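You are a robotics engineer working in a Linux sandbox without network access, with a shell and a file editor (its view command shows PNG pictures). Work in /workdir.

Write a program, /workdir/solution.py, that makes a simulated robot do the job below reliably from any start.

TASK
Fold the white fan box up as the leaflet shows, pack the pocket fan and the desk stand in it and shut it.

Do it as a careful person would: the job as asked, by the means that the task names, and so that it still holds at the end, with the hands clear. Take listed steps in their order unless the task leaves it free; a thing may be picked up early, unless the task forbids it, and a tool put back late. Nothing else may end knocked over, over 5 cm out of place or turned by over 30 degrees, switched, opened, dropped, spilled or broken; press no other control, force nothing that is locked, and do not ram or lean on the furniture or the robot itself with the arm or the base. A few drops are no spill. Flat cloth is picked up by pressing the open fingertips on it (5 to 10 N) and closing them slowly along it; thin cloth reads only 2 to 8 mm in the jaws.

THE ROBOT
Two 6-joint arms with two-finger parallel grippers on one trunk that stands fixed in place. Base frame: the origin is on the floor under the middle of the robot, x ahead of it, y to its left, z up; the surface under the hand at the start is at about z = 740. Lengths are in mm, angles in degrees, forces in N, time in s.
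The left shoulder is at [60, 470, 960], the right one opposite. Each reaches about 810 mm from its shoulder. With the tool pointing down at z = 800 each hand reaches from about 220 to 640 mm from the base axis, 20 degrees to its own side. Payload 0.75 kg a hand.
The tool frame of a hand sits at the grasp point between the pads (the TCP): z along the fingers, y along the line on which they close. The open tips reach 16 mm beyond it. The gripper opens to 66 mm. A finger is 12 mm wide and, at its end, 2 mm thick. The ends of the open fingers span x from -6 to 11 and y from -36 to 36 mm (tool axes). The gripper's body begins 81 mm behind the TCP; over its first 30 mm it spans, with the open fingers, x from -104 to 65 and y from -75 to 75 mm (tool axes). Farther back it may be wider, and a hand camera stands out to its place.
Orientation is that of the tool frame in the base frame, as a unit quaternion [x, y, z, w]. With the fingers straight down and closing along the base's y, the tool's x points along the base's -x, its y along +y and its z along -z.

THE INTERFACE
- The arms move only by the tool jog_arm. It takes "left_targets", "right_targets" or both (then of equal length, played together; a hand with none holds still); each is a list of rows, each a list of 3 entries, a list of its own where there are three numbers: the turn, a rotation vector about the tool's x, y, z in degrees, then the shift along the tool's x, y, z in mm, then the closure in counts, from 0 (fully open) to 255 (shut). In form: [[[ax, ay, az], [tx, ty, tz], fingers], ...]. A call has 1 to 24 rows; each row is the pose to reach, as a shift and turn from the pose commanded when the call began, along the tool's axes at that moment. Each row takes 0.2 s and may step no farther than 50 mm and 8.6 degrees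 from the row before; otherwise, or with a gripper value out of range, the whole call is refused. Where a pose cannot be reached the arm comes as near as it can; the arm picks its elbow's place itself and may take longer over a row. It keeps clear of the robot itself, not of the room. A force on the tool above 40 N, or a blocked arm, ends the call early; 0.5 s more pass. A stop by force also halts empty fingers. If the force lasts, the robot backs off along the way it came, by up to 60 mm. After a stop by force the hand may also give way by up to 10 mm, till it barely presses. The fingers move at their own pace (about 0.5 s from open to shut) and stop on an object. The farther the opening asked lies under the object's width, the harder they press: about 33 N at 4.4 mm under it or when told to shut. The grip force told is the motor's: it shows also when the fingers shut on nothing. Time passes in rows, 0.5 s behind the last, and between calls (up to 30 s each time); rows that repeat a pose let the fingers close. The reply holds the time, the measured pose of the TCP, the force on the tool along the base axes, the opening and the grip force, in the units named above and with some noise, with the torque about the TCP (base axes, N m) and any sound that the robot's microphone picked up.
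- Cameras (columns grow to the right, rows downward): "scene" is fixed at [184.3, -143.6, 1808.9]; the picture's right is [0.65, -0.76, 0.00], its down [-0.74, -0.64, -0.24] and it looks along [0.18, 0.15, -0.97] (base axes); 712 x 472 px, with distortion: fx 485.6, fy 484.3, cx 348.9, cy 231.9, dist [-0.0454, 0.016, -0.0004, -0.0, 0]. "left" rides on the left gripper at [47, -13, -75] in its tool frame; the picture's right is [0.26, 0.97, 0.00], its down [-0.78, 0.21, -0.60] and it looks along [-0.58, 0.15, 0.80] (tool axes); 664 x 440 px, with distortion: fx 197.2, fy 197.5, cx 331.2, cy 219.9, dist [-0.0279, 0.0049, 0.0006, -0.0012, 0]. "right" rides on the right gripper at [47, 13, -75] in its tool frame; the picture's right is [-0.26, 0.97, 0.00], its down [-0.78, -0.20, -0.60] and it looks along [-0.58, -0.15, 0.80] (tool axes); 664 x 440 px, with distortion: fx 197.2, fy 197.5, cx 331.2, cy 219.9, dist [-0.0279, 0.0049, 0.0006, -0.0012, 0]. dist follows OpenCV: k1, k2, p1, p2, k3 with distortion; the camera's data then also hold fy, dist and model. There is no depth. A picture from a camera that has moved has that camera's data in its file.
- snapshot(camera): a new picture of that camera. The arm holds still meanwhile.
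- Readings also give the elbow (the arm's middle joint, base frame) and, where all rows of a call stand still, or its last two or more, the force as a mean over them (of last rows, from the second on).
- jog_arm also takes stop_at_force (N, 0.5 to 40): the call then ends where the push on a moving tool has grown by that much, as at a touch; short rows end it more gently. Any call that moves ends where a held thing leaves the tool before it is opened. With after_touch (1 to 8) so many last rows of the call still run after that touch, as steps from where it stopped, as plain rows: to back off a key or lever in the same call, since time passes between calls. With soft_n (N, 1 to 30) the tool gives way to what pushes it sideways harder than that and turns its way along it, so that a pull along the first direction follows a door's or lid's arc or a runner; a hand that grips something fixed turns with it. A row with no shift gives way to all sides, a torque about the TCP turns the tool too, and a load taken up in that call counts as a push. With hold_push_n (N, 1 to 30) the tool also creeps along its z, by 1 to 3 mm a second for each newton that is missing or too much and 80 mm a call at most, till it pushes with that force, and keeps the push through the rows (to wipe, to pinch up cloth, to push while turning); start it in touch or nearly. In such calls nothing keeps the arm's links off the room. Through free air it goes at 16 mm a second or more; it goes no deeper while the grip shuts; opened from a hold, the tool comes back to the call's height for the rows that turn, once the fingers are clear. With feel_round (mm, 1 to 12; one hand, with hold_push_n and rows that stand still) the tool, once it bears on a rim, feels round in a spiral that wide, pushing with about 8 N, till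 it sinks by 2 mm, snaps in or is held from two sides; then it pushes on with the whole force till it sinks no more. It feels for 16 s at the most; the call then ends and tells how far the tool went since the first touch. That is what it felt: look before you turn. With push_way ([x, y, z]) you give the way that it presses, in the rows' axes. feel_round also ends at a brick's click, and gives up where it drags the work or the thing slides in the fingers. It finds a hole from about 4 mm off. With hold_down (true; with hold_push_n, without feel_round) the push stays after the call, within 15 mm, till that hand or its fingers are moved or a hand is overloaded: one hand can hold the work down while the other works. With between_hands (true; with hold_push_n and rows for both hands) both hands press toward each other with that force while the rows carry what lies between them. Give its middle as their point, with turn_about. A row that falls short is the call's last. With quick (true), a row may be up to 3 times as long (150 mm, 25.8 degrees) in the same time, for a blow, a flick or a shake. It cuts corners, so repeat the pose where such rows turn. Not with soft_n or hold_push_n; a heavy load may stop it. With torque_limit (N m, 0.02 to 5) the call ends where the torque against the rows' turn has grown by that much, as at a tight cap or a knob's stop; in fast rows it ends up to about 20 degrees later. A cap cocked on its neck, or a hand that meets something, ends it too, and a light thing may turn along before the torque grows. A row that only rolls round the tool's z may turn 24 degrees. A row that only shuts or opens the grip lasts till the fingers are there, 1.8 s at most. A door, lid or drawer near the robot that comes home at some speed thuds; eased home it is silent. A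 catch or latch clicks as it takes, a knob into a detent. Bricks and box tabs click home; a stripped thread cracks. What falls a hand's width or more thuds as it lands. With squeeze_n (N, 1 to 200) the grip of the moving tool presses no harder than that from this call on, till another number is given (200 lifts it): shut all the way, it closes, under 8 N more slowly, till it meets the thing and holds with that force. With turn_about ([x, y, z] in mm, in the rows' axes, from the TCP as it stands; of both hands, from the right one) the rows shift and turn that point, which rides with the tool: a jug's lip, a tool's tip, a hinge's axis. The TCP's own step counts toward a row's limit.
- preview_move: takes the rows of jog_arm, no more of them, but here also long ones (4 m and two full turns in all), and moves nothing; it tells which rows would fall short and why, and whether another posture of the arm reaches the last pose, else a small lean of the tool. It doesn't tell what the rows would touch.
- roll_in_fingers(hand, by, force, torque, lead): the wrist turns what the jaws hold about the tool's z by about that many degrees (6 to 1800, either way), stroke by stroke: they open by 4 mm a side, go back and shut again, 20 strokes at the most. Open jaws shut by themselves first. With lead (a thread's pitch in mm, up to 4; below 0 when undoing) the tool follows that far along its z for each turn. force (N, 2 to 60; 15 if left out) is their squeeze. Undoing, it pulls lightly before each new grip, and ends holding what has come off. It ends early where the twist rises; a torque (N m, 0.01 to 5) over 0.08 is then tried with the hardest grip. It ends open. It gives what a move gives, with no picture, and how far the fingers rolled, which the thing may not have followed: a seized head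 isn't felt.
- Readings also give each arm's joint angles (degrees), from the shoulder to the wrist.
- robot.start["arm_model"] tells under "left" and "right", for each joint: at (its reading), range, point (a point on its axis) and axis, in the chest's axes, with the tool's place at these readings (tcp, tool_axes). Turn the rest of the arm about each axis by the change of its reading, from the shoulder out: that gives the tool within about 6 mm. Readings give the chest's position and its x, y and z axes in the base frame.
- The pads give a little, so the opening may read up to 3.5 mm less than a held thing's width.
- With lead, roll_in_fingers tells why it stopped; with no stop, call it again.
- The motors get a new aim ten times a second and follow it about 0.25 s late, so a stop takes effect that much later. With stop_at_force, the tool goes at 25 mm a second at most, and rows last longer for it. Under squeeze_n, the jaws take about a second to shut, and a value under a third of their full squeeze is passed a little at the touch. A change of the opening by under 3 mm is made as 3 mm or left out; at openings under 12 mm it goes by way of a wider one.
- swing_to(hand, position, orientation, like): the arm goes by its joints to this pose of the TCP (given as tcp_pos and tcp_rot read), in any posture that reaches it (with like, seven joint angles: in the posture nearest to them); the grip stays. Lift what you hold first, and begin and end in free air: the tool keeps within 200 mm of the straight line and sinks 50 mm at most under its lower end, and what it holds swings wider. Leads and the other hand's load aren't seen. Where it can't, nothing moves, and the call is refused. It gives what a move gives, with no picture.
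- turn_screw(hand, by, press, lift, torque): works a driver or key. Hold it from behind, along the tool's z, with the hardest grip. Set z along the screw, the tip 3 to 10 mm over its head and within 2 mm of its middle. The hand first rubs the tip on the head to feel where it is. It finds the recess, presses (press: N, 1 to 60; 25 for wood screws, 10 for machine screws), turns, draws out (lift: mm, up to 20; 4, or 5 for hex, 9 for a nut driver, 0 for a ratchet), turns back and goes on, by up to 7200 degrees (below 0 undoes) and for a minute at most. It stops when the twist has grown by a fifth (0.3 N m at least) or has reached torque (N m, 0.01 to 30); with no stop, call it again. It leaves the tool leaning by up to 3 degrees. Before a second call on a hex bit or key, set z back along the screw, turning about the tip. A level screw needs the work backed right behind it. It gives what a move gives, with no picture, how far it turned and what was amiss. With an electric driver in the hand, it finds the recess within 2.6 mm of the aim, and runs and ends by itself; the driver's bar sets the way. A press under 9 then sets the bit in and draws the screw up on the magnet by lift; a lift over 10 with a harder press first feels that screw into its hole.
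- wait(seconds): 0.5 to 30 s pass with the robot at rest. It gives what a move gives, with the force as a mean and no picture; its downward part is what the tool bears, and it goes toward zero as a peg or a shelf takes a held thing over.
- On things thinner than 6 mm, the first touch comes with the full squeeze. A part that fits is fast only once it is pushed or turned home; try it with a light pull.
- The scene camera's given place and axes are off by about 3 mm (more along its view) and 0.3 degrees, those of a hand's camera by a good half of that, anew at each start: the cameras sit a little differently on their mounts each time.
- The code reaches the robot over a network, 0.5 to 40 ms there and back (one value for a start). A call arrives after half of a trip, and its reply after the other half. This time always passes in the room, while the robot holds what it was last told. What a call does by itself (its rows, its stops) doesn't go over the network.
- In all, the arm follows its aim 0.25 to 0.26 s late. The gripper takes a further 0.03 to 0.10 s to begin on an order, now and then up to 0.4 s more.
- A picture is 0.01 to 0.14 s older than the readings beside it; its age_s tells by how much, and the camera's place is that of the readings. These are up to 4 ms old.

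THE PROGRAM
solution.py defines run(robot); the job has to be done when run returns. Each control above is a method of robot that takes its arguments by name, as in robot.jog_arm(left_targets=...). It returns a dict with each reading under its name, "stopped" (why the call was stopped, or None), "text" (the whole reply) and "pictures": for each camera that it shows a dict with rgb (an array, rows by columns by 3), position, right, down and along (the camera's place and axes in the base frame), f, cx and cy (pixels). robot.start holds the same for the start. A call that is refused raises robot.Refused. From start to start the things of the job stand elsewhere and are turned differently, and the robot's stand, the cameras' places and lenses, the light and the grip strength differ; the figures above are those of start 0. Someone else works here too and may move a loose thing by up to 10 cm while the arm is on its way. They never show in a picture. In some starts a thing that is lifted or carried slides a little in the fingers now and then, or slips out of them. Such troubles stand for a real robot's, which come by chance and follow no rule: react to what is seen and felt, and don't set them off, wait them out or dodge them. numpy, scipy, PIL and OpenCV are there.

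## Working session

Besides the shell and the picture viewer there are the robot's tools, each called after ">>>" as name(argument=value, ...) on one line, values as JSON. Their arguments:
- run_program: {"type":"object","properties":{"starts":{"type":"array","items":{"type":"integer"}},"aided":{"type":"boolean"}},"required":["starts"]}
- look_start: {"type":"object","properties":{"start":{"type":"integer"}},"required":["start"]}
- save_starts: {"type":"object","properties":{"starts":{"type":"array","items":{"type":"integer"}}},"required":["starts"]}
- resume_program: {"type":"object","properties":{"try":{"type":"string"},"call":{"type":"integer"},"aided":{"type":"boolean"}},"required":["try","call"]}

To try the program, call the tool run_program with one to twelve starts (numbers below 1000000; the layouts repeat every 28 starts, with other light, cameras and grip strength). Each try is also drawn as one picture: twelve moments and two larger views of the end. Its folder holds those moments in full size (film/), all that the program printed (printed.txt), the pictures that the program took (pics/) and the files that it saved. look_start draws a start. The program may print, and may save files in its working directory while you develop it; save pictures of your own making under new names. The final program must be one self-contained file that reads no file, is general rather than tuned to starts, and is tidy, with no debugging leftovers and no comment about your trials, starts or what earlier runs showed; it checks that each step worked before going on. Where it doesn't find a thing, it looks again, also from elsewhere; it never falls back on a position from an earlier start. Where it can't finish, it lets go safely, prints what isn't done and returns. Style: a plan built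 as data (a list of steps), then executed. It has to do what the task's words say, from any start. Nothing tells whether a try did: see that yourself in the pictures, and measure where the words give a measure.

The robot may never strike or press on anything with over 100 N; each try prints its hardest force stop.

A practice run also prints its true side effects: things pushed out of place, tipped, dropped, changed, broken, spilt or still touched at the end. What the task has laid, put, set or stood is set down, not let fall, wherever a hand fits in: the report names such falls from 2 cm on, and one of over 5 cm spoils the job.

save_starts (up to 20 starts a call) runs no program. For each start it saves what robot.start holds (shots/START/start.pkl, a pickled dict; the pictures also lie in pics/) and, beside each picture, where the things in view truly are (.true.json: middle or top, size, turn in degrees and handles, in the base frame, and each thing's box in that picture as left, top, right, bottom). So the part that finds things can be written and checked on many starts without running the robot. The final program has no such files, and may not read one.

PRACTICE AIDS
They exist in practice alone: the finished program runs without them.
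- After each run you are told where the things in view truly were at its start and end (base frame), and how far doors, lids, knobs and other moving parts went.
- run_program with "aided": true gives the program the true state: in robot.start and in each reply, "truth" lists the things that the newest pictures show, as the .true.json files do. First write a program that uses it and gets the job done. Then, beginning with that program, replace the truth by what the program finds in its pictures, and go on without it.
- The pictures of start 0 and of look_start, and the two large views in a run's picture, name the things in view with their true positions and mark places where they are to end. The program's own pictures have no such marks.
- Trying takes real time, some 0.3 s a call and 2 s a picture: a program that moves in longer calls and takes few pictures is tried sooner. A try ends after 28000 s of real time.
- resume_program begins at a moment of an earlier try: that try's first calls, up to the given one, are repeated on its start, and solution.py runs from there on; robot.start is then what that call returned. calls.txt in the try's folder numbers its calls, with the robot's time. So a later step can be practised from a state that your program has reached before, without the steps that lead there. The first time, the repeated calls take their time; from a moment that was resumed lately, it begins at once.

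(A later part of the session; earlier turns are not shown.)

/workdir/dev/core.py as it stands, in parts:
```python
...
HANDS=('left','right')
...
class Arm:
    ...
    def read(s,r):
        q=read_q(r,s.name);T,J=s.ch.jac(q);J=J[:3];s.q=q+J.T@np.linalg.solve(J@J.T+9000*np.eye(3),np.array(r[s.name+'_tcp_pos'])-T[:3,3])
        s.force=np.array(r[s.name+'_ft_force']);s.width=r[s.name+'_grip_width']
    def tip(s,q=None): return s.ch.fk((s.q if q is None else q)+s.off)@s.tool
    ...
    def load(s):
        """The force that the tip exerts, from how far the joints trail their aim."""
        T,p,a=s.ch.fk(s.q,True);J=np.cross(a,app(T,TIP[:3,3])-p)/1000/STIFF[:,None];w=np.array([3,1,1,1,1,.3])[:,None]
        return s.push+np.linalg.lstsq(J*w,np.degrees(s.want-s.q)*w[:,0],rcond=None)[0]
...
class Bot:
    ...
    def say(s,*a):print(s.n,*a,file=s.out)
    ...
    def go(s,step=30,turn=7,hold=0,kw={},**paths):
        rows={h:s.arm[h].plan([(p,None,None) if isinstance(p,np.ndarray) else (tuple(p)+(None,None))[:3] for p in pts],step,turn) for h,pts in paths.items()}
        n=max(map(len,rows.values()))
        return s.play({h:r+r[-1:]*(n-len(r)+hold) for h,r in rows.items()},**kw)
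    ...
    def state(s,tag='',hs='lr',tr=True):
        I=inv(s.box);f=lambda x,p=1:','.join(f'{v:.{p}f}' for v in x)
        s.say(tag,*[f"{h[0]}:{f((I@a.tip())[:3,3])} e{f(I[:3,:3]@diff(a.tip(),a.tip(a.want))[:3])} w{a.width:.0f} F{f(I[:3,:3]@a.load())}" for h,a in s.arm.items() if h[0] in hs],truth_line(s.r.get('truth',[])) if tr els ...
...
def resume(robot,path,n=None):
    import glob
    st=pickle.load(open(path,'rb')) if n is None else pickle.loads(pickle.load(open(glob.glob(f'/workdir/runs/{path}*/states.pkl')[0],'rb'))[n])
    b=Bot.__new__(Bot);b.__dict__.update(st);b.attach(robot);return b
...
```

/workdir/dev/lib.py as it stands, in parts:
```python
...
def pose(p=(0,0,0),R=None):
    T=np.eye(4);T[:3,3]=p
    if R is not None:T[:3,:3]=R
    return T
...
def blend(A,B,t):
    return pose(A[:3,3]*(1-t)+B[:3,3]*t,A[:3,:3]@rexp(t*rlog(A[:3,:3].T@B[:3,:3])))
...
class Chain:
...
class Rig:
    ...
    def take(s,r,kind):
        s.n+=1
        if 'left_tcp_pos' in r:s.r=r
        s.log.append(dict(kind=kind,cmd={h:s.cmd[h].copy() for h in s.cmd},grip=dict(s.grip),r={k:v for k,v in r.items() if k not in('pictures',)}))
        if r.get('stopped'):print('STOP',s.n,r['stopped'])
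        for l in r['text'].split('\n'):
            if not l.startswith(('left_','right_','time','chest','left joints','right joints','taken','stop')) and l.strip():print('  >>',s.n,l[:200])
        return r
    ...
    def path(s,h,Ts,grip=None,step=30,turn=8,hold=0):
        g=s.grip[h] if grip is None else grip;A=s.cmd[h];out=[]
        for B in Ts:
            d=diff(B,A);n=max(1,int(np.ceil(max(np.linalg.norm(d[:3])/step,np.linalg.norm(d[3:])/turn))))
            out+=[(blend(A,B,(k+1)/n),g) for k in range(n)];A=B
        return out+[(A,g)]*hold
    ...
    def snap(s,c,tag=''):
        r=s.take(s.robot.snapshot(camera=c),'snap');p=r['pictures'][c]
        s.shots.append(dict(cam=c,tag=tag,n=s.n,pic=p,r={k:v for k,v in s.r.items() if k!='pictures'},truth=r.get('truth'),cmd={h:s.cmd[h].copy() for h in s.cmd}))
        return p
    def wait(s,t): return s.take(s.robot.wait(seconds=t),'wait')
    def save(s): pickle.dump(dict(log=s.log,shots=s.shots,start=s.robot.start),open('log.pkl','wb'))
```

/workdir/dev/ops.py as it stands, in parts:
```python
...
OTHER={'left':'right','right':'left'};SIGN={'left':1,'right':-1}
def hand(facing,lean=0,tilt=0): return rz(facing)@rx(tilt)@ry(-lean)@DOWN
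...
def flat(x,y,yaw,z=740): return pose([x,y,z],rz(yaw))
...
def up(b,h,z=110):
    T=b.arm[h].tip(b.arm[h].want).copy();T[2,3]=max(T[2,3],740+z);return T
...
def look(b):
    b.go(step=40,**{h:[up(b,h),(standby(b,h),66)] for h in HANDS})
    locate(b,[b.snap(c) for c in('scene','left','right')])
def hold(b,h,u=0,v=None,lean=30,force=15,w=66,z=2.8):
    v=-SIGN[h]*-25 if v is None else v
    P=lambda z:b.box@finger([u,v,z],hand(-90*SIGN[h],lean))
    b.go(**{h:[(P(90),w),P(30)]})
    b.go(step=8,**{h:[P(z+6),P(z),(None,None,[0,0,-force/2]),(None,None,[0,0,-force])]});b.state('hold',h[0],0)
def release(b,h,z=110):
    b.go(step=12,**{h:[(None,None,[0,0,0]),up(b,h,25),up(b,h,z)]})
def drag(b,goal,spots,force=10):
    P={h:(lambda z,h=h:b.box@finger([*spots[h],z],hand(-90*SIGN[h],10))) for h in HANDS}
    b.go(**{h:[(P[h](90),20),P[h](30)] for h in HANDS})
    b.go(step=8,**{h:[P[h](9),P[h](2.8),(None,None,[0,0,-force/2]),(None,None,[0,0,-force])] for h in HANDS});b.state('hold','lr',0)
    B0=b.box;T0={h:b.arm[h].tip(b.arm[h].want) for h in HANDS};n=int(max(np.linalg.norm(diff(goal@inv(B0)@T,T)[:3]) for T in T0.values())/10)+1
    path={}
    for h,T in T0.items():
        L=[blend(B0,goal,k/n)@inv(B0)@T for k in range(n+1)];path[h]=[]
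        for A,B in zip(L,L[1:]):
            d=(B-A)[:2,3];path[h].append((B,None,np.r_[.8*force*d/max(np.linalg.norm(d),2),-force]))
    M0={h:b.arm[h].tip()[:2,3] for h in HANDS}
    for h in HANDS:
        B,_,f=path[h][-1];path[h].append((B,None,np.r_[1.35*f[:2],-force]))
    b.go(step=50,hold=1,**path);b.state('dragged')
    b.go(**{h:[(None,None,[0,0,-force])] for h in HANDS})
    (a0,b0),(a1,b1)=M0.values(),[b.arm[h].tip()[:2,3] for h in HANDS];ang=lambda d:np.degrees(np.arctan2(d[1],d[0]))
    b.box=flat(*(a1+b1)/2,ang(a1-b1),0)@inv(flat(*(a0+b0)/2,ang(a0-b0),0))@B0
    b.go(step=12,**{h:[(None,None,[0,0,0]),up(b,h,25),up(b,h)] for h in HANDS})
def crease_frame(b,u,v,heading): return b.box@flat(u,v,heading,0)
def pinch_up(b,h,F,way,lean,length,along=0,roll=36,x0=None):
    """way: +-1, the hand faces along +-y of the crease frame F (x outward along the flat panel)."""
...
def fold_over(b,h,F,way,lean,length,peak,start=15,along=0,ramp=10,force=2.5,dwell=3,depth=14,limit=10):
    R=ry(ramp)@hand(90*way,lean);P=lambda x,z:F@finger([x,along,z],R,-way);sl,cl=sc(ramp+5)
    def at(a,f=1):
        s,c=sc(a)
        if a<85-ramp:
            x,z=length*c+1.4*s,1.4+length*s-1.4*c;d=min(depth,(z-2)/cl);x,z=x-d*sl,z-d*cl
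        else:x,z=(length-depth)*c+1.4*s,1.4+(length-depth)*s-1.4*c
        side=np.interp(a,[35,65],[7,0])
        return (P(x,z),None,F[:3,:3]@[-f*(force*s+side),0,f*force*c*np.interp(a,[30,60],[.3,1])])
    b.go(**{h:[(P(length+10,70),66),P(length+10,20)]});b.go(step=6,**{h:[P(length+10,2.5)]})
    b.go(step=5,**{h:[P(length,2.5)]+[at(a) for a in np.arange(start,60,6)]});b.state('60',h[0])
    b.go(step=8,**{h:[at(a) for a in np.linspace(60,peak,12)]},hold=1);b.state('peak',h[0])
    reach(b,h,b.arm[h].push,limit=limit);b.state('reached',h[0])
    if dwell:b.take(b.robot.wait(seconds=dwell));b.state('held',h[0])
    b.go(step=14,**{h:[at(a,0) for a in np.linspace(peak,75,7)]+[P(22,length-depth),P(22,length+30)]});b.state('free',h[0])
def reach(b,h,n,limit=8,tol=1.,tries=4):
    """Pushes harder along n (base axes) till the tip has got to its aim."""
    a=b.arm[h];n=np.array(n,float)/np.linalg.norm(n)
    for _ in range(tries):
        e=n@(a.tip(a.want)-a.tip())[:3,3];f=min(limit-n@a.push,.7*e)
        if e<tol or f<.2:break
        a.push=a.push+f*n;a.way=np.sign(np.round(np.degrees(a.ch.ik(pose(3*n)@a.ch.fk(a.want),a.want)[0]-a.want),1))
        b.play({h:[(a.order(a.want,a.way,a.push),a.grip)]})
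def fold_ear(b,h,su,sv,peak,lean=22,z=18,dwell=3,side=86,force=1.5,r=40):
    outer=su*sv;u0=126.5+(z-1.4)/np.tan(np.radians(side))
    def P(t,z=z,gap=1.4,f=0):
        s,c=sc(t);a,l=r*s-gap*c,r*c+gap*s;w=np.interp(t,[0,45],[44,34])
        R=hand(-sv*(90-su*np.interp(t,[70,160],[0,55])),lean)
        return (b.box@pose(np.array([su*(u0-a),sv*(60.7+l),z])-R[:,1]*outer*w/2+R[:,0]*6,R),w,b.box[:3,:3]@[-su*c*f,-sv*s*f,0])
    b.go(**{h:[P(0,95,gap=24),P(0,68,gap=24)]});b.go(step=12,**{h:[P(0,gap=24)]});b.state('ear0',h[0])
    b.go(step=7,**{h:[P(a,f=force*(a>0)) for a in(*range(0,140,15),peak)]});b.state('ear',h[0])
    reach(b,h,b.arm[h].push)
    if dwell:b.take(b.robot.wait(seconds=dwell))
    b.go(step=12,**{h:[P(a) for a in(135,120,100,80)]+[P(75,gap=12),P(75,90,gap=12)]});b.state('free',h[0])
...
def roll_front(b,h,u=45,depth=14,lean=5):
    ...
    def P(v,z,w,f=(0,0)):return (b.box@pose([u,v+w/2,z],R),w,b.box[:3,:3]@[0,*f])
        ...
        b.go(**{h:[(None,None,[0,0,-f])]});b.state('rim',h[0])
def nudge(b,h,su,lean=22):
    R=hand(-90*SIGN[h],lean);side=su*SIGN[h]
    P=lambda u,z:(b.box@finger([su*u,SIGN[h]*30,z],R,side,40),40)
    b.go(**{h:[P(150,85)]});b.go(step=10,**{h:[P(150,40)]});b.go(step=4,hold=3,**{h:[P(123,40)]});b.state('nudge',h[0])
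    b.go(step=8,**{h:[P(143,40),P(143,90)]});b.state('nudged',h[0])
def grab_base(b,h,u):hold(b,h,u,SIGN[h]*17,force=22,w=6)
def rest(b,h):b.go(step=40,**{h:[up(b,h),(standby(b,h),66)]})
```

```bash
cd /workdir; python3 - <<'E'
s=open('dev/ops.py').read()
s=s.replace("""    reach(b,h,b.arm[h].push,limit=limit);b.state('reached',h[0])
    if dwell:b.take(b.robot.wait(seconds=dwell));b.state('held',h[0])
""","""    n=b.arm[h].push
    for _ in range(int(dwell/2)):
        reach(b,h,n,limit=limit,tries=1);b.take(b.robot.wait(seconds=1.3));b.state('held',h[0])
""")
s=s.replace("""f=min(limit-n@a.push,.7*e)
        if e<tol or f<.2:break
        a.push=a.push+f*n;a.way=np.sign(np.round(np.degrees(a.ch.ik(pose(3*n)@""","""f=np.clip(.5*e,-n@a.push,limit-n@a.push)
        if abs(e)<tol or abs(f)<.2:break
        a.push=a.push+f*n
        if e>0:a.way=np.sign(np.round(np.degrees(a.ch.ik(pose(3*n)@""")
s=s.replace("force=1.5,r=40):","force=1.5,r=40,t0=-15):")
s=s.replace("""    b.go(**{h:[P(0,95,gap=24),P(0,68,gap=24)]});b.go(step=12,**{h:[P(0,gap=24)]});b.state('ear0',h[0])
    b.go(step=7,**{h:[P(a,f=force*(a>0)) for a in(*range(0,140,15),peak)]})""","""    b.go(**{h:[P(t0,95,gap=16),P(t0,68,gap=16)]});b.go(step=12,**{h:[P(t0,gap=16)]});b.state('ear0',h[0])
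    b.go(step=7,**{h:[P(a,f=force*(a>0)) for a in(*range(t0,140,15),peak)]})""").replace("w=np.interp(t,[0,45],[44,34])","w=np.interp(t,[-30,0,45],[66,44,34])")
s=s.replace("""    B0=b.box;T0=""","""    d=(goal-b.box)[:3,3];goal=pose(d*min(.1,8/np.linalg.norm(d)))@goal
    B0=b.box;T0=""")
s=s.replace("""    (a0,b0),(a1,b1)=M0.values(),[b.arm[h].tip()[:2,3] for h in HANDS];ang=lambda d:np.degrees(np.arctan2(d[1],d[0]))
    b.box=flat(*(a1+b1)/2,ang(a1-b1),0)@inv(flat(*(a0+b0)/2,ang(a0-b0),0))@B0
""","""    b.box=blend(B0,goal,.92)
""").replace("    M0={h:b.arm[h].tip()[:2,3] for h in HANDS}\n","")
open('dev/ops.py','w').write(s)
E
cat > solution.py <<'E'
import sys; sys.path.insert(0,'/workdir/dev')
from ops import *
def run(robot):
    b=resume(robot,'035',97)
    try: exp(b)
    finally: b.save()
SP=dict(left=(0,165),right=(0,-265))
def exp(b):
    drag(b,flat(428,15,-10),SP);look(b)
    grab_base(b,'right',45)
    fold_over(b,'left',crease_frame(b,-126.5,0,180),1,15,53.2,150,along=-35,ramp=6,start=8,dwell=10,limit=9)
    release(b,'right');look(b)
    drag(b,flat(385,15,-4),SP);look(b)
    for h,sv in(('left',1),('right',-1)):
        for su in(1,-1):
            grab_base(b,OTHER[h],-45*su);fold_ear(b,h,su,sv,152,t0=-30 if su>0 else -15);rest(b,h);release(b,OTHER[h])
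        look(b)
E
```

```text
(no output)
```

>>> resume_program(try="035_start21", call=97, aided=true)

```text
start 21: the program ran to its end; ended at 322 s after 91 calls; force stops 0; side effects: none; picture: runs/036_start21/film.png
truly, at the start (base frame, mm): white fan box middle [393.0, 94.0, 741.0], turned -178.0 degrees; pocket fan middle [329.0, 394.0, 751.0], turned 43.0 degrees; white fan box inside top [393.0, 93.0, 743.0], turned -178.0 degrees; desk stand middle [471.0, -259.0, 748.0], turned -125.0 degrees; white fan box inner wall middle [388.0, 244.0, 741.0], turned to -0.0 degrees (shut 90.0, open 0.0); white fan box wall top middle [389.0, 215.0, 741.0], turned to -0.0 degrees (shut 90.0, open 0.0); white fan box front wall middle [390.0, 185.0, 741.0], turned to -0.0 degrees (shut 90.0, open 0.0); white fan box left front ear middle [543.0, 189.0, 741.0], turned to -0.0 degrees (shut 90.0, open 0.0); white fan box right back ear middle [243.0, -1.0, 741.0], turned to 0.0 degrees (shut 90.0, open 0.0); white fan box right lid wing middle [258.0, -90.0, 741.0], turned to 0.0 degrees (shut 90.0, open 0.0); white fan box back wall middle [396.0, 4.0, 741.0], turned to -0.0 degrees (shut 90.0, open 0.0); white fan box right side middle [240.0, 89.0, 741.0], turned to 0.0 degrees (shut 90.0, open 0.0); white fan box lid middle [399.0, -82.0, 741.0], turned to -0.0 degrees (shut 90.0, open 0.0); white fan box left side middle [546.0, 99.0, 741.0], turned to 0.0 degrees (shut 90.0, open 0.0); white fan box lid flap middle [402.0, -163.0, 741.0], turned to -0.0 degrees (shut 90.0, open 0.0); white fan box right front ear middle [237.0, 179.0, 741.0], turned to -0.0 degrees (shut 90.0, open 0.0)
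truly, at the end (base frame, mm): white fan box middle [396.0, 14.0, 742.0], turned 174.0 degrees; pocket fan middle [329.0, 394.0, 751.0], turned 43.0 degrees; white fan box inside top [396.0, 12.0, 743.0], turned 174.0 degrees; desk stand middle [511.0, -281.0, 748.0], turned -124.0 degrees; white fan box lid middle [376.0, -161.0, 741.0], turned to 0.0 degrees (shut 90.0, open 0.0); white fan box inner wall middle [413.0, 163.0, 742.0], turned to 0.0 degrees (shut 90.0, open 0.0); white fan box wall top middle [409.0, 134.0, 742.0], turned to -0.0 degrees (shut 90.0, open 0.0); white fan box front wall middle [406.0, 104.0, 742.0], turned to 0.0 degrees (shut 90.0, open 0.0); white fan box back wall middle [386.0, -76.0, 742.0], turned to -0.0 degrees (shut 90.0, open 0.0); white fan box lid flap middle [367.0, -242.0, 741.0], turned to -0.0 degrees (shut 90.0, open 0.0); white fan box right front ear middle [301.0, 88.0, 773.0], turned to 86.2 degrees (shut 90.0, open 0.0); white fan box right back ear middle [287.0, -36.0, 773.0], turned to 87.2 degrees (shut 90.0, open 0.0); white fan box left back ear middle [487.0, -60.0, 770.0], turned to 85.2 degrees (shut 90.0, open 0.0); white fan box left front ear middle [501.0, 66.0, 770.0], turned to 85.4 degrees (shut 90.0, open 0.0); white fan box right lid wing middle [235.0, -148.0, 742.0], turned to 0.0 degrees (shut 90.0, open 0.0); white fan box left lid wing middle [516.0, -180.0, 742.0], turned to 0.0 degrees (shut 90.0, open 0.0)
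truly, parts that move: white fan box inner wall turns from 90 (shut) to 0 (open) degrees: -0 at the start, -0 to -0 on the way, 0 at the end; white fan box wall top turns from 90 (shut) to 0 (open) degrees: -0 at the start, -0 to -0 on the way, -0 at the end; white fan box front wall turns from 90 (shut) to 0 (open) degrees: -0 at the start, -0 to -0 on the way, 0 at the end; white fan box left front ear turns from 90 (shut) to 0 (open) degrees: -0 at the start, -62.9 to 149 on the way, 85.4 at the end; white fan box right back ear turns from 90 (shut) to 0 (open) degrees: 0 at the start, -29.1 to 151.3 on the way, 87.2 at the end; white fan box right lid wing turns from 90 (shut) to 0 (open) degrees: 0 at the start, 0 to 0 on the way, 0 at the end; white fan box back wall turns from 90 (shut) to 0 (open) degrees: -0 at the start, -0 to -0 on the way, -0 at the end; white fan box right side turns from 90 (shut) to 0 (open) degrees: 0 at the start, 0 to 147.1 on the way, 79.6 at the end
```

```bash
cd /workdir; dev/o 3 -3 | cut -c1-200
```

```text
runs/036_start21
99 hold l:0.1,161.6,2.7 e0.1,2.5,-1.2 w20 F-1.8,-1.1,-9.1 r:-2.2,-260.0,3.4 e-2.2,-0.9,-0.5 w20 F0.8,-0.3,-10.0 
100 dragged l:28.7,158.0,2.8 e6.8,3.6,-1.1 w21 F2.9,-1.7,-4.4 r:13.1,-262.2,3.3 e0.9,1.5,-0.5 w20 F9.3,-6.3,-6.1 | 430,13,742 y-10 Fbe=-30 Ffe=-30 Fs=91
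106 locate 3 3 [0.7 0.3 0.1] res [3.6 2.4 0.6] box [428.9  15.1] -9.8 | 430,13,742 y-10
108 hold r:44.3,-11.9,6.4 e-0.7,-0.1,0.6 w6 F1.0,1.2,-23.2 
111 60 l:-123.6,26.5,37.4 e-1.6,-2.7,1.4 w66 F5.9,1.5,0.5 | 430,13,741 y-10 Ns=54
112 peak l:-62.9,26.2,30.2 e-2.3,-3.0,3.0 w66 F4.7,-0.9,-6.3 | 430,13,741 y-10 Nbe=-15 Nfe=-15 Ns=142
114 held l:-61.3,26.4,28.1 e-0.7,-2.8,0.9 w66 F2.0,1.7,-3.7 | 430,13,741 y-10 Nbe=-28 Nfe=-28 Ns=146
116 held l:-61.0,26.3,27.8 e-0.5,-2.9,0.5 w66 F1.7,2.1,-3.5 | 430,13,741 y-10
117 held l:-61.0,26.3,27.8 e-0.4,-2.9,0.6 w66 F1.6,2.2,-3.5 | 430,13,741 y-10
118 held l:-61.0,26.3,27.7 e-0.4,-2.9,0.5 w66 F1.6,2.2,-3.3 | 430,13,741 y-10
119 held l:-60.8,26.2,27.7 e-0.2,-3.0,0.5 w66 F1.2,2.6,-3.0 | 430,13,741 y-10 Nbe=-29 Nfe=-29
120 free l:-113.8,29.5,87.5 e2.1,0.3,-0.7 w66 F-2.3,1.1,2.0 | 430,13,741 y-10 Nbe=-13 Nfe=-13 Ns=87
125 locate 3 3 [1.3 1.4 0.2] res [0.8 2.  2.3] box [430.4  16.3] -9.6 | 431,14,742 y-10
127 hold l:-1.9,160.5,2.3 e-1.9,1.4,-1.5 w20 F-0.2,-0.3,-9.0 r:-4.6,-262.9,3.5 e-4.6,-3.8,-0.3 w19 F5.0,4.8,-16.3 
128 dragged l:-67.8,152.6,3.2 e-3.3,3.9,-0.6 w21 F-7.9,-5.8,-14.0 r:-30.0,-271.9,3.6 e-6.2,-4.4,-0.2 w20 F-4.4,1.6,-17.6 | 390,14,742 y-6
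134 locate 3 3 [ 4.7  0.8 -1.1] res [1.2 1.9 1.3] box [389.2  15.4] -5.6 | 390,14,742 y-6
136 hold r:-43.7,-12.1,6.4 e1.3,-0.3,0.6 w6 F-0.2,1.3,-23.0 
138 ear0 l:128.7,93.6,16.4 e0.2,0.7,0.7 w66 F0.5,-0.7,-0.9 | 390,14,741 y-6
140 ear l:95.5,18.0,17.4 e3.0,1.5,1.6 w34 F-0.5,-0.7,-0.0 | 391,15,741 y-6 Ffe=148 Fs=82
144 free l:77.7,89.4,86.0 e2.8,2.1,-1.8 w34 F-2.5,0.1,1.8 | 391,15,741 y-6 Ffe=86
148 hold r:46.2,-11.4,6.4 e1.2,0.4,0.6 w6 F-0.6,-0.5,-21.4 
150 ear0 l:-126.3,104.1,13.3 e-0.3,3.3,-2.5 w55 F-2.7,0.4,2.7 | 391,16,741 y-6
152 ear l:-90.9,18.2,15.1 e1.6,1.7,-0.7 w33 F-3.0,-1.1,-0.4 | 391,16,741 y-6 Nfe=147 Ns=81
155 free l:-73.3,87.7,86.8 e1.6,0.4,-1.0 w33 F-2.4,0.7,1.4 | 391,16,741 y-6 Nfe=86
161 locate 3 3 [1.5 1.8 0. ] res [1.1 1.9 1.9] box [390.8  17.1] -5.6 | 391,15,742 y-6
163 hold l:-43.9,11.3,6.1 e1.1,-0.5,0.3 w5 F-0.5,0.4,-21.3 
165 ear0 r:128.2,-93.6,14.9 e-0.3,-0.7,-0.8 w66 F-0.0,0.4,-0.3 | 392,15,741 y-6 Fbe=-28 Fs=80
167 ear r:93.9,-17.0,17.5 e1.4,-0.4,1.7 w34 F1.0,1.0,-0.9 | 392,15,741 y-6 Fbe=147 Fs=82
171 free r:75.1,-85.6,87.5 e0.2,1.7,-0.3 w34 F-0.9,-1.8,1.4 | 392,15,741 y-6 Fbe=85
175 hold l:47.8,10.7,5.7 e2.8,-1.1,-0.1 w5 F-4.1,3.7,-18.3 
177 ear0 r:-126.0,-103.5,13.6 e-0.0,-2.8,-2.1 w56 F-0.7,-0.4,1.9 | 396,14,741 y-6 Fs=87
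179 ear r:-91.4,-16.7,16.3 e1.1,-0.1,0.6 w34 F-1.8,1.5,-1.2 | 396,14,741 y-6 Nbe=151
182 free r:-75.4,-87.0,89.0 e-0.5,0.3,1.3 w34 F0.6,0.6,-1.8 | 396,14,741 y-6 Nbe=87
188 locate 3 3 [ 4.7 -1.4 -0.6] res [1.  1.5 1. ] box [395.4  15.3] -6.1 | 396,14,742 y-6
```

```bash
cd /workdir
cat > solution.py <<'E'
import sys; sys.path.insert(0,'/workdir/dev')
from ops import *
def run(robot):
    b=resume(robot,'036',188)
    try: exp(b)
    finally: b.save()
SP=dict(left=(0,165),right=(0,-265))
def exp(b):
    b.go(left=[b.box@pose([-30,150,110],hand(0))])
    pinch_up(b,'left',crease_frame(b,0,119,90),-1,0,56.5,along=30,roll=30)
    b.go(left=[b.box@pose([-30,150,110],hand(0))]);rest(b,'left');look(b)
    grab_base(b,'right',-45);nudge(b,'left',1);rest(b,'left');release(b,'right')
    grab_base(b,'right',45);nudge(b,'left',-1);rest(b,'left');release(b,'right');look(b)
    hold(b,'right',-40,-12,lean=38,force=22,w=6)
    b.go(left=[b.box@pose([45,190,110],hand(0))])
    roll_front(b,'left')
    b.snap('right');b.snap('scene')
E
```

```text
(no output)
```

>>> resume_program(try="036_start21", call=188, aided=true)

```text
start 21: the program crashed; ended at 360 s after 20 calls; force stops 0; side effects: fan box is still touched; fan box right back ear is still touched; picture: runs/037_start21/film.png
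truly, at the start (base frame, mm): white fan box middle [393.0, 94.0, 741.0], turned -178.0 degrees; pocket fan middle [329.0, 394.0, 751.0], turned 43.0 degrees; white fan box inside top [393.0, 93.0, 743.0], turned -178.0 degrees; desk stand middle [471.0, -259.0, 748.0], turned -125.0 degrees; white fan box inner wall middle [388.0, 244.0, 741.0], turned to -0.0 degrees (shut 90.0, open 0.0); white fan box wall top middle [389.0, 215.0, 741.0], turned to -0.0 degrees (shut 90.0, open 0.0); white fan box front wall middle [390.0, 185.0, 741.0], turned to -0.0 degrees (shut 90.0, open 0.0); white fan box left front ear middle [543.0, 189.0, 741.0], turned to -0.0 degrees (shut 90.0, open 0.0); white fan box right back ear middle [243.0, -1.0, 741.0], turned to 0.0 degrees (shut 90.0, open 0.0); white fan box right lid wing middle [258.0, -90.0, 741.0], turned to 0.0 degrees (shut 90.0, open 0.0); white fan box back wall middle [396.0, 4.0, 741.0], turned to -0.0 degrees (shut 90.0, open 0.0); white fan box right side middle [240.0, 89.0, 741.0], turned to 0.0 degrees (shut 90.0, open 0.0); white fan box lid middle [399.0, -82.0, 741.0], turned to -0.0 degrees (shut 90.0, open 0.0); white fan box left side middle [546.0, 99.0, 741.0], turned to 0.0 degrees (shut 90.0, open 0.0); white fan box lid flap middle [402.0, -163.0, 741.0], turned to -0.0 degrees (shut 90.0, open 0.0); white fan box right front ear middle [237.0, 179.0, 741.0], turned to -0.0 degrees (shut 90.0, open 0.0)
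truly, at the end (base frame, mm): white fan box middle [396.0, 13.0, 741.0], turned 174.0 degrees; pocket fan middle [329.0, 394.0, 751.0], turned 43.0 degrees; white fan box inside top [396.0, 12.0, 743.0], turned 174.0 degrees; desk stand middle [511.0, -281.0, 748.0], turned -124.0 degrees; white fan box right back ear middle [287.0, -37.0, 773.0], turned to 86.9 degrees (shut 90.0, open 0.0); white fan box left side middle [523.0, -1.0, 768.0], turned to 86.8 degrees (shut 90.0, open 0.0); white fan box left front ear middle [501.0, 65.0, 770.0], turned to 85.3 degrees (shut 90.0, open 0.0); white fan box back wall middle [386.0, -77.0, 741.0], turned to 0.0 degrees (shut 90.0, open 0.0); white fan box right side middle [266.0, 28.0, 768.0], turned to 79.5 degrees (shut 90.0, open 0.0); white fan box right front ear middle [301.0, 87.0, 773.0], turned to 86.1 degrees (shut 90.0, open 0.0); white fan box front wall middle [406.0, 104.0, 742.0], turned to 0.0 degrees (shut 90.0, open 0.0); white fan box left back ear middle [487.0, -60.0, 770.0], turned to 85.1 degrees (shut 90.0, open 0.0); white fan box wall top middle [410.0, 133.0, 742.0], turned to 7.5 degrees (shut 90.0, open 0.0); white fan box lid middle [377.0, -162.0, 741.0], turned to -0.0 degrees (shut 90.0, open 0.0); white fan box inner wall middle [413.0, 162.0, 746.0], turned to 0.6 degrees (shut 90.0, open 0.0); white fan box right lid wing middle [236.0, -149.0, 742.0], turned to 0.0 degrees (shut 90.0, open 0.0)
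truly, parts that move: white fan box inner wall turns from 90 (shut) to 0 (open) degrees: -0 at the start, -0 to 14.5 on the way, 0.6 at the end; white fan box wall top turns from 90 (shut) to 0 (open) degrees: -0 at the start, -0 to 20.8 on the way, 7.5 at the end; white fan box front wall turns from 90 (shut) to 0 (open) degrees: -0 at the start, -0.1 to -0 on the way, 0 at the end; white fan box left front ear turns from 90 (shut) to 0 (open) degrees: -0 at the start, -29.9 to 149 on the way, 85.3 at the end; white fan box right back ear turns from 90 (shut) to 0 (open) degrees: 0 at the start, -29.1 to 151.3 on the way, 86.9 at the end; white fan box right lid wing turns from 90 (shut) to 0 (open) degrees: 0 at the start, 0 to 0 on the way, 0 at the end; white fan box back wall turns from 90 (shut) to 0 (open) degrees: -0 at the start, -0 to -0 on the way, 0 at the end; white fan box right side turns from 90 (shut) to 0 (open) degrees: 0 at the start, 0 to 147.1 on the way, 79.5 at the end
Traceback (most recent call last):
  File "solution.py", line 5, in run
    try: exp(b)
         ~~~^^^
  File "solution.py", line 12, in exp
    grab_base(b,'right',-45);nudge(b,'left',1);rest(b,'left');release(b,'right')
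                             ~~~~~^^^^^^^^^^^^
  File "/workdir/dev/ops.py", line 131, in nudge
    b.go(**{h:[P(150,85)]});b.go(step=10,**{h:[P(150,40)]});b.go(step=4,hold=3,**{h:[P(123,40)]});b.state('nudge',h[0])
                            ~~~~^^^^^^^^^^^^^^^^^^^^^^^^^^^
  File "/workdir/dev/core.py", line 82, in go
    rows={h:s.arm[h].plan([(p,None,None) if isinstance(p,np.ndarray) else (tuple(p)+(None,None))[:3] for p in pts],step,turn) for h,pts in paths.items()}
            ~~~~~~~~~~~~~^^^^^^^^^^^^^^^^^^^^^^^^^^^^^^^^^^^^^^^^^^^^^^^^^^^^^^^^^^^^^^^^^^^^^^^^^^^^^^^^^^^^^^^^^^^^^^^^^^^^
  File "/workdir/dev/core.py", line 39, in plan
    q1=s.solve(blend(A,B,k),q);dq=np.degrees(q1-q);way=np.clip(way+dq/.06,-1,1);q=q1
  File "/workdir/dev/core.py", line 20, in solve
    if e>1 or q[2]<np.radians(14) or (q<s.ch.lim[:,0]+.04).any() or (q>s.ch.lim[:,1]-.04).any():raise Unreachable(f'{s.name} {T[:3,3]} q={np.degrees(q)} e={e:.1f}')
                                                                                                ^^^^^^^^^^^^^^^^^^^^^^^^^^^^^^^^^^^^^^^^^^^^^^^^^^^^^^^^^^^^^^^^^^^^
core.Unreachable: left [527.5  24.9 791.2] q=[ 38.1  68.2  26.3  19.   73.7 -61.4] e=0.0
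```

```bash
cd /workdir; dev/o 2 -2 | cut -c1-200
```

```text
runs/037_start21
197 held l:-27.9,143.9,16.6 e2.1,1.0,-1.4 w56 F-1.6,-3.9,-15.5 | 396,17,742 y-6 inner=14 Fbe=85 Ffe=85 Nbe=87 Nfe=86 Ns=80 rim=20
199 free l:-28.5,146.8,69.0 e1.5,-0.2,-1.0 w66 F-2.3,1.7,2.7 | 396,13,742 y-6 inner=1 rim=8
205 locate 3 3 [ 5.1 -2.4 -0.4] res [1.  2.  0.9] box [395.7  14.2] -6.0 | 396,13,742 y-6
207 hold r:-45.1,-10.7,6.4 e-0.1,1.1,0.6 w6 F0.2,-0.6,-21.6 
```

```bash
cd /workdir; ulimit -v 2500000; python3 - <<'E'
import sys; sys.path.insert(0,'dev')
from core import *
s=pickle.load(open('shots/21/start.pkl','rb'))
for h in HANDS:
    c=Chain(s['arm_model'][h]);print(np.degrees(c.lim).T, c.pt[:2])
E
```

```text
[[-175. -104.    2. -175. -105. -175.]
 [ 175.   70.  178.  175.  126.  175.]] [[ 60. 470. 912.]
 [ 60. 470. 960.]]
[[-175. -104.    2. -175. -105. -175.]
 [ 175.   70.  178.  175.  126.  175.]] [[  60.  -470.   911.9]
 [  60.  -470.   960. ]]
```

```bash
cd /workdir; python3 - <<'E'
s=open('dev/ops.py').read()
s=s.replace("def nudge(b,h,su,lean=22):","def nudge(b,h,su,lean=32):").replace("SIGN[h]*30,z],R,side,40),40)","SIGN[h]*40,z],R,side,60),60)").replace("P(150,85)]});b.go(step=10,**{h:[P(150,40)]})","P(146,85)]});b.go(step=10,**{h:[P(146,40)]})")
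open('dev/ops.py','w').write(s)
E
cat > solution.py <<'E'
import sys; sys.path.insert(0,'/workdir/dev')
from ops import *
def run(robot):
    b=resume(robot,'037',207)
    try: exp(b)
    finally: b.save()
SP=dict(left=(0,165),right=(0,-265))
def exp(b):
    nudge(b,'left',1);rest(b,'left');release(b,'right')
    grab_base(b,'right',45);nudge(b,'left',-1);rest(b,'left');release(b,'right');look(b)
    hold(b,'right',-40,-12,lean=38,force=22,w=6)
    b.go(left=[b.box@pose([45,190,110],hand(0))])
    roll_front(b,'left')
    b.snap('right');b.snap('scene')
E
```

```text
(no output)
```

>>> resume_program(try="037_start21", call=207, aided=true)

```text
start 21: the program ran to its end; ended at 419 s after 33 calls; force stops 0; side effects: fan box is still touched; fan box front is still touched; fan box inner is still touched; fan box right back ear is still touched; picture: runs/038_start21/film.png
truly, at the start (base frame, mm): white fan box middle [393.0, 94.0, 741.0], turned -178.0 degrees; pocket fan middle [329.0, 394.0, 751.0], turned 43.0 degrees; white fan box inside top [393.0, 93.0, 743.0], turned -178.0 degrees; desk stand middle [471.0, -259.0, 748.0], turned -125.0 degrees; white fan box inner wall middle [388.0, 244.0, 741.0], turned to -0.0 degrees (shut 90.0, open 0.0); white fan box wall top middle [389.0, 215.0, 741.0], turned to -0.0 degrees (shut 90.0, open 0.0); white fan box front wall middle [390.0, 185.0, 741.0], turned to -0.0 degrees (shut 90.0, open 0.0); white fan box left front ear middle [543.0, 189.0, 741.0], turned to -0.0 degrees (shut 90.0, open 0.0); white fan box right back ear middle [243.0, -1.0, 741.0], turned to 0.0 degrees (shut 90.0, open 0.0); white fan box right lid wing middle [258.0, -90.0, 741.0], turned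 to 0.0 degrees (shut 90.0, open 0.0); white fan box back wall middle [396.0, 4.0, 741.0], turned to -0.0 degrees (shut 90.0, open 0.0); white fan box right side middle [240.0, 89.0, 741.0], turned to 0.0 degrees (shut 90.0, open 0.0); white fan box lid middle [399.0, -82.0, 741.0], turned to -0.0 degrees (shut 90.0, open 0.0); white fan box left side middle [546.0, 99.0, 741.0], turned to 0.0 degrees (shut 90.0, open 0.0); white fan box lid flap middle [402.0, -163.0, 741.0], turned to -0.0 degrees (shut 90.0, open 0.0); white fan box right front ear middle [237.0, 179.0, 741.0], turned to -0.0 degrees (shut 90.0, open 0.0)
truly, at the end (base frame, mm): white fan box middle [398.0, 15.0, 741.0], turned 173.0 degrees; pocket fan middle [329.0, 394.0, 751.0], turned 43.0 degrees; white fan box inside top [398.0, 13.0, 743.0], turned 173.0 degrees; desk stand middle [511.0, -281.0, 748.0], turned -124.0 degrees; white fan box inner wall middle [403.0, 56.0, 774.0], turned to 43.7 degrees (shut 90.0, open 0.0); white fan box wall top middle [405.0, 75.0, 794.0], turned to 97.0 degrees (shut 90.0, open 0.0); white fan box front wall middle [406.0, 79.0, 768.0], turned to 89.7 degrees (shut 90.0, open 0.0); white fan box left front ear middle [502.0, 64.0, 768.0], turned to 89.6 degrees (shut 90.0, open 0.0); white fan box right back ear middle [294.0, -36.0, 768.0], turned to 85.8 degrees (shut 90.0, open 0.0); white fan box back wall middle [387.0, -75.0, 741.0], turned to 0.0 degrees (shut 90.0, open 0.0); white fan box right side middle [272.0, 30.0, 768.0], turned to 89.8 degrees (shut 90.0, open 0.0); white fan box left side middle [523.0, 0.0, 768.0], turned to 90.0 degrees (shut 90.0, open 0.0); white fan box left back ear middle [487.0, -60.0, 768.0], turned to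 85.0 degrees (shut 90.0, open 0.0); white fan box lid middle [377.0, -160.0, 742.0], turned to -0.0 degrees (shut 90.0, open 0.0); white fan box right lid wing middle [236.0, -146.0, 742.0], turned to 0.0 degrees (shut 90.0, open 0.0); white fan box left lid wing middle [517.0, -180.0, 742.0], turned to 0.0 degrees (shut 90.0, open 0.0)
truly, parts that move: white fan box inner wall turns from 90 (shut) to 0 (open) degrees: -0 at the start, -0 to 43.7 on the way, 43.7 at the end; white fan box wall top turns from 90 (shut) to 0 (open) degrees: -0 at the start, -0 to 97.1 on the way, 97 at the end; white fan box front wall turns from 90 (shut) to 0 (open) degrees: -0 at the start, -0.1 to 90.5 on the way, 89.7 at the end; white fan box left front ear turns from 90 (shut) to 0 (open) degrees: -0 at the start, -0 to 90 on the way, 89.6 at the end; white fan box right back ear turns from 90 (shut) to 0 (open) degrees: 0 at the start, 0 to 87.2 on the way, 85.8 at the end; white fan box right lid wing turns from 90 (shut) to 0 (open) degrees: 0 at the start, 0 to 0 on the way, 0 at the end; white fan box back wall turns from 90 (shut) to 0 (open) degrees: -0 at the start, -0 to -0 on the way, 0 at the end; white fan box right side turns from 90 (shut) to 0 (open) degrees: 0 at the start, 0 to 91.9 on the way, 89.8 at the end
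```

```bash
cd /workdir; dev/o 2 -2 | cut -c1-200
```

```text
runs/038_start21
210 nudge l:96.9,36.9,40.8 e3.9,2.0,-2.3 w60 F-6.2,2.8,3.1 | 396,13,741 y-6 Fbe=85 Ffe=85 Fs=92 Nbe=87 Nfe=86 Ns=79 rim=8
211 nudged l:113.6,34.8,89.8 e0.6,-0.1,-3.4 w60 F-2.8,2.2,2.8 | 396,14,741 y-6
215 hold r:47.9,-11.8,6.4 e2.9,0.0,0.6 w6 F-1.7,-1.0,-20.8 
218 nudge l:-95.5,33.8,41.8 e-2.5,-1.1,-1.3 w62 F-0.6,3.8,2.4 | 397,14,741 y-6 Ns=92
219 nudged l:-111.8,34.5,93.8 e1.2,-0.4,0.6 w62 F-0.6,-0.1,-0.0 | 397,14,741 y-6 Ns=88
225 locate 3 3 [ 0.4  2.1 -0. ] res [1.2 1.9 2.3] box [396.3  16.2] -6.0 | 397,14,742 y-6
227 hold r:-37.8,-7.3,7.3 e2.2,-0.1,0.8 w5 F-0.6,0.6,-22.1 
230 f0 l:45.4,201.6,2.4 e0.4,1.6,-0.6 w20 F-2.5,0.3,2.3 | 397,15,741 y-6
231 f1 l:49.0,173.3,46.4 e4.0,10.8,-1.0 w19 F-0.8,-10.4,1.6 | 397,15,741 y-7 front=13 inner=11 rim=20
232 f2 l:49.6,107.5,97.8 e4.6,2.1,3.3 w59 F-2.8,-5.2,-1.8 | 398,15,741 y-7 front=61 Ffe=87 Fs=89 rim=36
233 f3 l:47.8,53.5,60.8 e2.8,-0.1,1.7 w66 F-3.2,0.7,-2.2 | 398,15,741 y-7 front=90 inner=13 Ffe=90 Nfe=90 rim=72
234 p l:48.3,52.7,48.8 e3.3,0.7,-1.2 w66 F-4.1,-0.0,-3.1 | 398,15,741 y-7 rim=87
235 p l:48.0,54.2,41.5 e3.0,1.2,-2.5 w66 F-5.5,0.9,-3.1 | 398,15,741 y-7 inner=15 rim=94
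236 p l:47.6,56.4,34.4 e2.6,2.4,-3.6 w66 F-5.6,0.5,-3.4 | 398,15,741 y-7 inner=23 Ns=90 rim=96
237 p l:47.5,56.6,28.0 e2.6,-1.4,1.0 w66 F-4.0,3.1,-0.9 | 398,15,741 y-7 inner=30
238 shut l:42.9,50.8,26.9 e-2.1,-7.2,-0.1 w31 F-3.3,7.0,0.5 | 398,15,741 y-7 inner=44
```

```bash
cd /workdir; cat > solution.py <<'E'
import sys; sys.path.insert(0,'/workdir/dev')
from ops import *
def run(robot):
    b=resume(robot,'038',238)
    try: exp(b)
    finally: b.save()
def exp(b):
    for sq in(14,20,28):
        b.go(kw=dict(squeeze_n=sq),hold=5,left=[(None,0)]);b.state(f'shut{sq}','l');b.say(b.r['left_gripper_force'])
    b.snap('right');b.snap('left')
    b.go(hold=3,left=[(None,30)]);b.state('open','l')
    b.go(left=[up(b,'left')]);b.state('up','l');b.snap('right');b.snap('left')
E
```

```text
(no output)
```

>>> resume_program(try="038_start21", call=238, aided=true)

```text
start 21: the program ran to its end; ended at 428 s after 9 calls; force stops 0; side effects: fan box is still touched; picture: runs/039_start21/film.png
truly, at the start (base frame, mm): white fan box middle [393.0, 94.0, 741.0], turned -178.0 degrees; pocket fan middle [329.0, 394.0, 751.0], turned 43.0 degrees; white fan box inside top [393.0, 93.0, 743.0], turned -178.0 degrees; desk stand middle [471.0, -259.0, 748.0], turned -125.0 degrees; white fan box inner wall middle [388.0, 244.0, 741.0], turned to -0.0 degrees (shut 90.0, open 0.0); white fan box wall top middle [389.0, 215.0, 741.0], turned to -0.0 degrees (shut 90.0, open 0.0); white fan box front wall middle [390.0, 185.0, 741.0], turned to -0.0 degrees (shut 90.0, open 0.0); white fan box left front ear middle [543.0, 189.0, 741.0], turned to -0.0 degrees (shut 90.0, open 0.0); white fan box right back ear middle [243.0, -1.0, 741.0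], turned to 0.0 degrees (shut 90.0, open 0.0); white fan box right lid wing middle [258.0, -90.0, 741.0], turned to 0.0 degrees (shut 90.0, open 0.0); white fan box back wall middle [396.0, 4.0, 741.0], turned to -0.0 degrees (shut 90.0, open 0.0); white fan box right side middle [240.0, 89.0, 741.0], turned to 0.0 degrees (shut 90.0, open 0.0); white fan box lid middle [399.0, -82.0, 741.0], turned to -0.0 degrees (shut 90.0, open 0.0); white fan box left side middle [546.0, 99.0, 741.0], turned to 0.0 degrees (shut 90.0, open 0.0); white fan box lid flap middle [402.0, -163.0, 741.0], turned to -0.0 degrees (shut 90.0, open 0.0); white fan box right front ear middle [237.0, 179.0, 741.0], turned to -0.0 degrees (shut 90.0, open 0.0)
truly, at the end (base frame, mm): white fan box middle [398.0, 15.0, 741.0], turned 173.0 degrees; pocket fan middle [329.0, 394.0, 751.0], turned 43.0 degrees; white fan box inside top [398.0, 13.0, 743.0], turned 173.0 degrees; desk stand middle [511.0, -281.0, 748.0], turned -124.0 degrees; white fan box inner wall middle [407.0, 89.0, 805.0], turned to 34.8 degrees (shut 90.0, open 0.0); white fan box right back ear middle [293.0, -35.0, 769.0], turned to 85.9 degrees (shut 90.0, open 0.0); white fan box back wall middle [387.0, -75.0, 742.0], turned to 0.0 degrees (shut 90.0, open 0.0); white fan box right side middle [272.0, 31.0, 768.0], turned to 88.2 degrees (shut 90.0, open 0.0); white fan box wall top middle [410.0, 110.0, 786.0], turned to 56.5 degrees (shut 90.0, open 0.0); white fan box front wall middle [408.0, 95.0, 762.0], turned to 51.4 degrees (shut 90.0, open 0.0); white fan box left side middle [524.0, 0.0, 768.0], turned to 90.0 degrees (shut 90.0, open 0.0); white fan box left back ear middle [487.0, -60.0, 768.0],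 turned to 84.9 degrees (shut 90.0, open 0.0); white fan box lid middle [376.0, -160.0, 742.0], turned to -0.0 degrees (shut 90.0, open 0.0); white fan box right lid wing middle [236.0, -146.0, 742.0], turned to 0.0 degrees (shut 90.0, open 0.0); white fan box left lid wing middle [517.0, -180.0, 742.0], turned to 0.0 degrees (shut 90.0, open 0.0); white fan box lid flap middle [367.0, -240.0, 742.0], turned to 0.0 degrees (shut 90.0, open 0.0)
truly, parts that move: white fan box inner wall turns from 90 (shut) to 0 (open) degrees: -0 at the start, -0 to 64.1 on the way, 34.8 at the end; white fan box wall top turns from 90 (shut) to 0 (open) degrees: -0 at the start, -0 to 97.1 on the way, 56.5 at the end; white fan box front wall turns from 90 (shut) to 0 (open) degrees: -0 at the start, -0 to 90.5 on the way, 51.4 at the end; white fan box left front ear turns from 90 (shut) to 0 (open) degrees: -0 at the start, -0 to 90 on the way, 87.3 at the end; white fan box right back ear turns from 90 (shut) to 0 (open) degrees: 0 at the start, 0 to 86.9 on the way, 85.9 at the end; white fan box right lid wing turns from 90 (shut) to 0 (open) degrees: 0 at the start, 0 to 0 on the way, 0 at the end; white fan box back wall turns from 90 (shut) to 0 (open) degrees: -0 at the start, -0 to -0 on the way, 0 at the end; white fan box right side turns from 90 (shut) to 0 (open) degrees: 0 at the start, 0 to 91.9 on the way, 88.2 at the end
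```

```bash
cd /workdir; dev/o 2 -4 | cut -c1-200
```

```text
runs/039_start21
239 shut14 l:43.0,56.4,25.6 e-2.0,-1.6,-1.4 w20 F0.1,1.6,-1.8 | 398,15,741 y-7 front=90 inner=62 Fbe=85 Ffe=90 Fs=90 Nbe=86 Nfe=90 Ns=90 rim=96
239 11.2
240 shut20 l:43.1,56.7,25.6 e-1.9,-1.3,-1.4 w19 F0.4,1.3,-2.1 | 398,15,741 y-7
240 18.6
241 shut28 l:43.2,56.9,25.5 e-1.8,-1.1,-1.5 w19 F0.4,1.2,-2.1 | 398,15,741 y-7 inner=64
241 25.3
244 open l:42.7,55.9,25.9 e-2.3,-2.1,-1.1 w30 F0.6,1.7,-2.3 | 398,15,741 y-7 inner=55 rim=95
245 up l:44.7,60.9,104.8 e-0.3,2.9,-5.2 w30 F-0.4,-1.1,0.2 | 398,15,741 y-7 front=51 inner=35 Ffe=87 Nfe=86 Ns=88 rim=56
```

View /tmp/m.png

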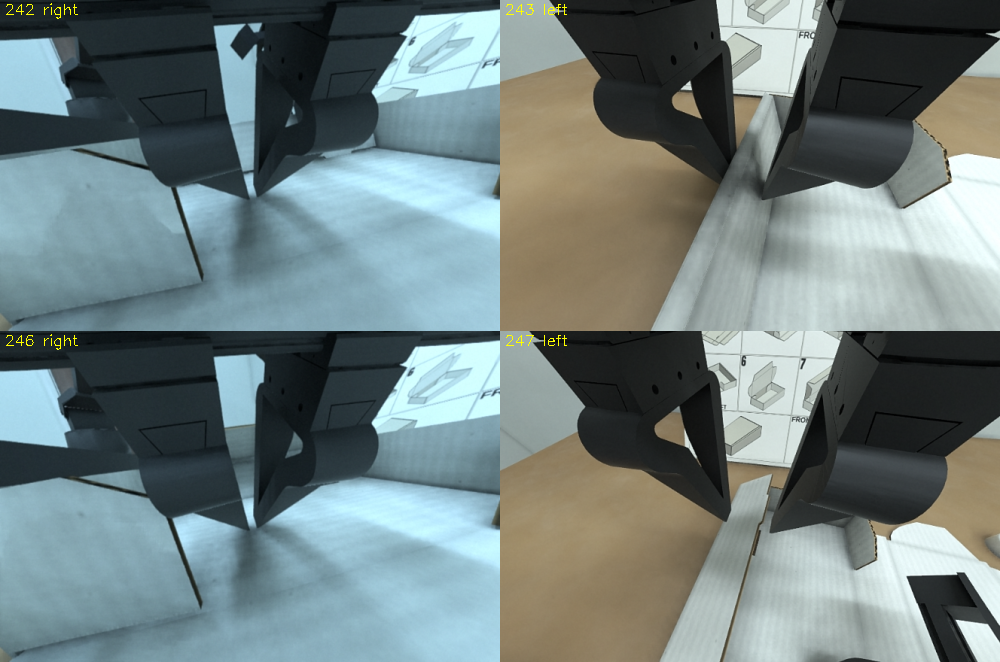

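```bash
cd /workdir
cat > solution.py <<'E'
import sys; sys.path.insert(0,'/workdir/dev')
from ops import *
def run(robot):
    b=resume(robot,'038',237)
    try: exp(b)
    finally: b.save()
def exp(b):
    h='left';R=hand(0,5);u=45
    def P(v,z,w,f=(0,0)):return (b.box@pose([u,v,z],R),w,b.box[:3,:3]@[0,*f])
    b.go(left=[P(53,28,66,(0,-2))]);b.state('a','l')
    b.go(hold=4,left=[(None,36)]);b.state('36','l')
    b.go(step=4,hold=1,left=[P(52,14,36,(0,-6))]);b.state('low','l')
    b.go(kw=dict(squeeze_n=16),hold=6,left=[(None,0)]);b.state('shut','l');b.say(b.r['left_gripper_force'])
    b.go(kw=dict(squeeze_n=25),hold=4,left=[(None,0)]);b.state('shut','l');b.say(b.r['left_gripper_force'])
    b.go(kw=dict(squeeze_n=14),hold=4,left=[(None,0)]);b.state('shut','l');b.say(b.r['left_gripper_force'])
    for f in(10,16,22,28,34):
        r=b.go(hold=1,left=[P(59,14,0,(0,-f))]);b.state(f'f{f}','l')
        if 'click' in r['text'] or r['stopped']:break
    b.go(left=[(None,None,[0,0,0])])
    b.snap('left')
    b.go(hold=3,left=[(None,40)]);b.state('open','l')
    b.go(left=[up(b,'left')]);b.state('up','l');b.snap('left')
E
```

```text
(no output)
```

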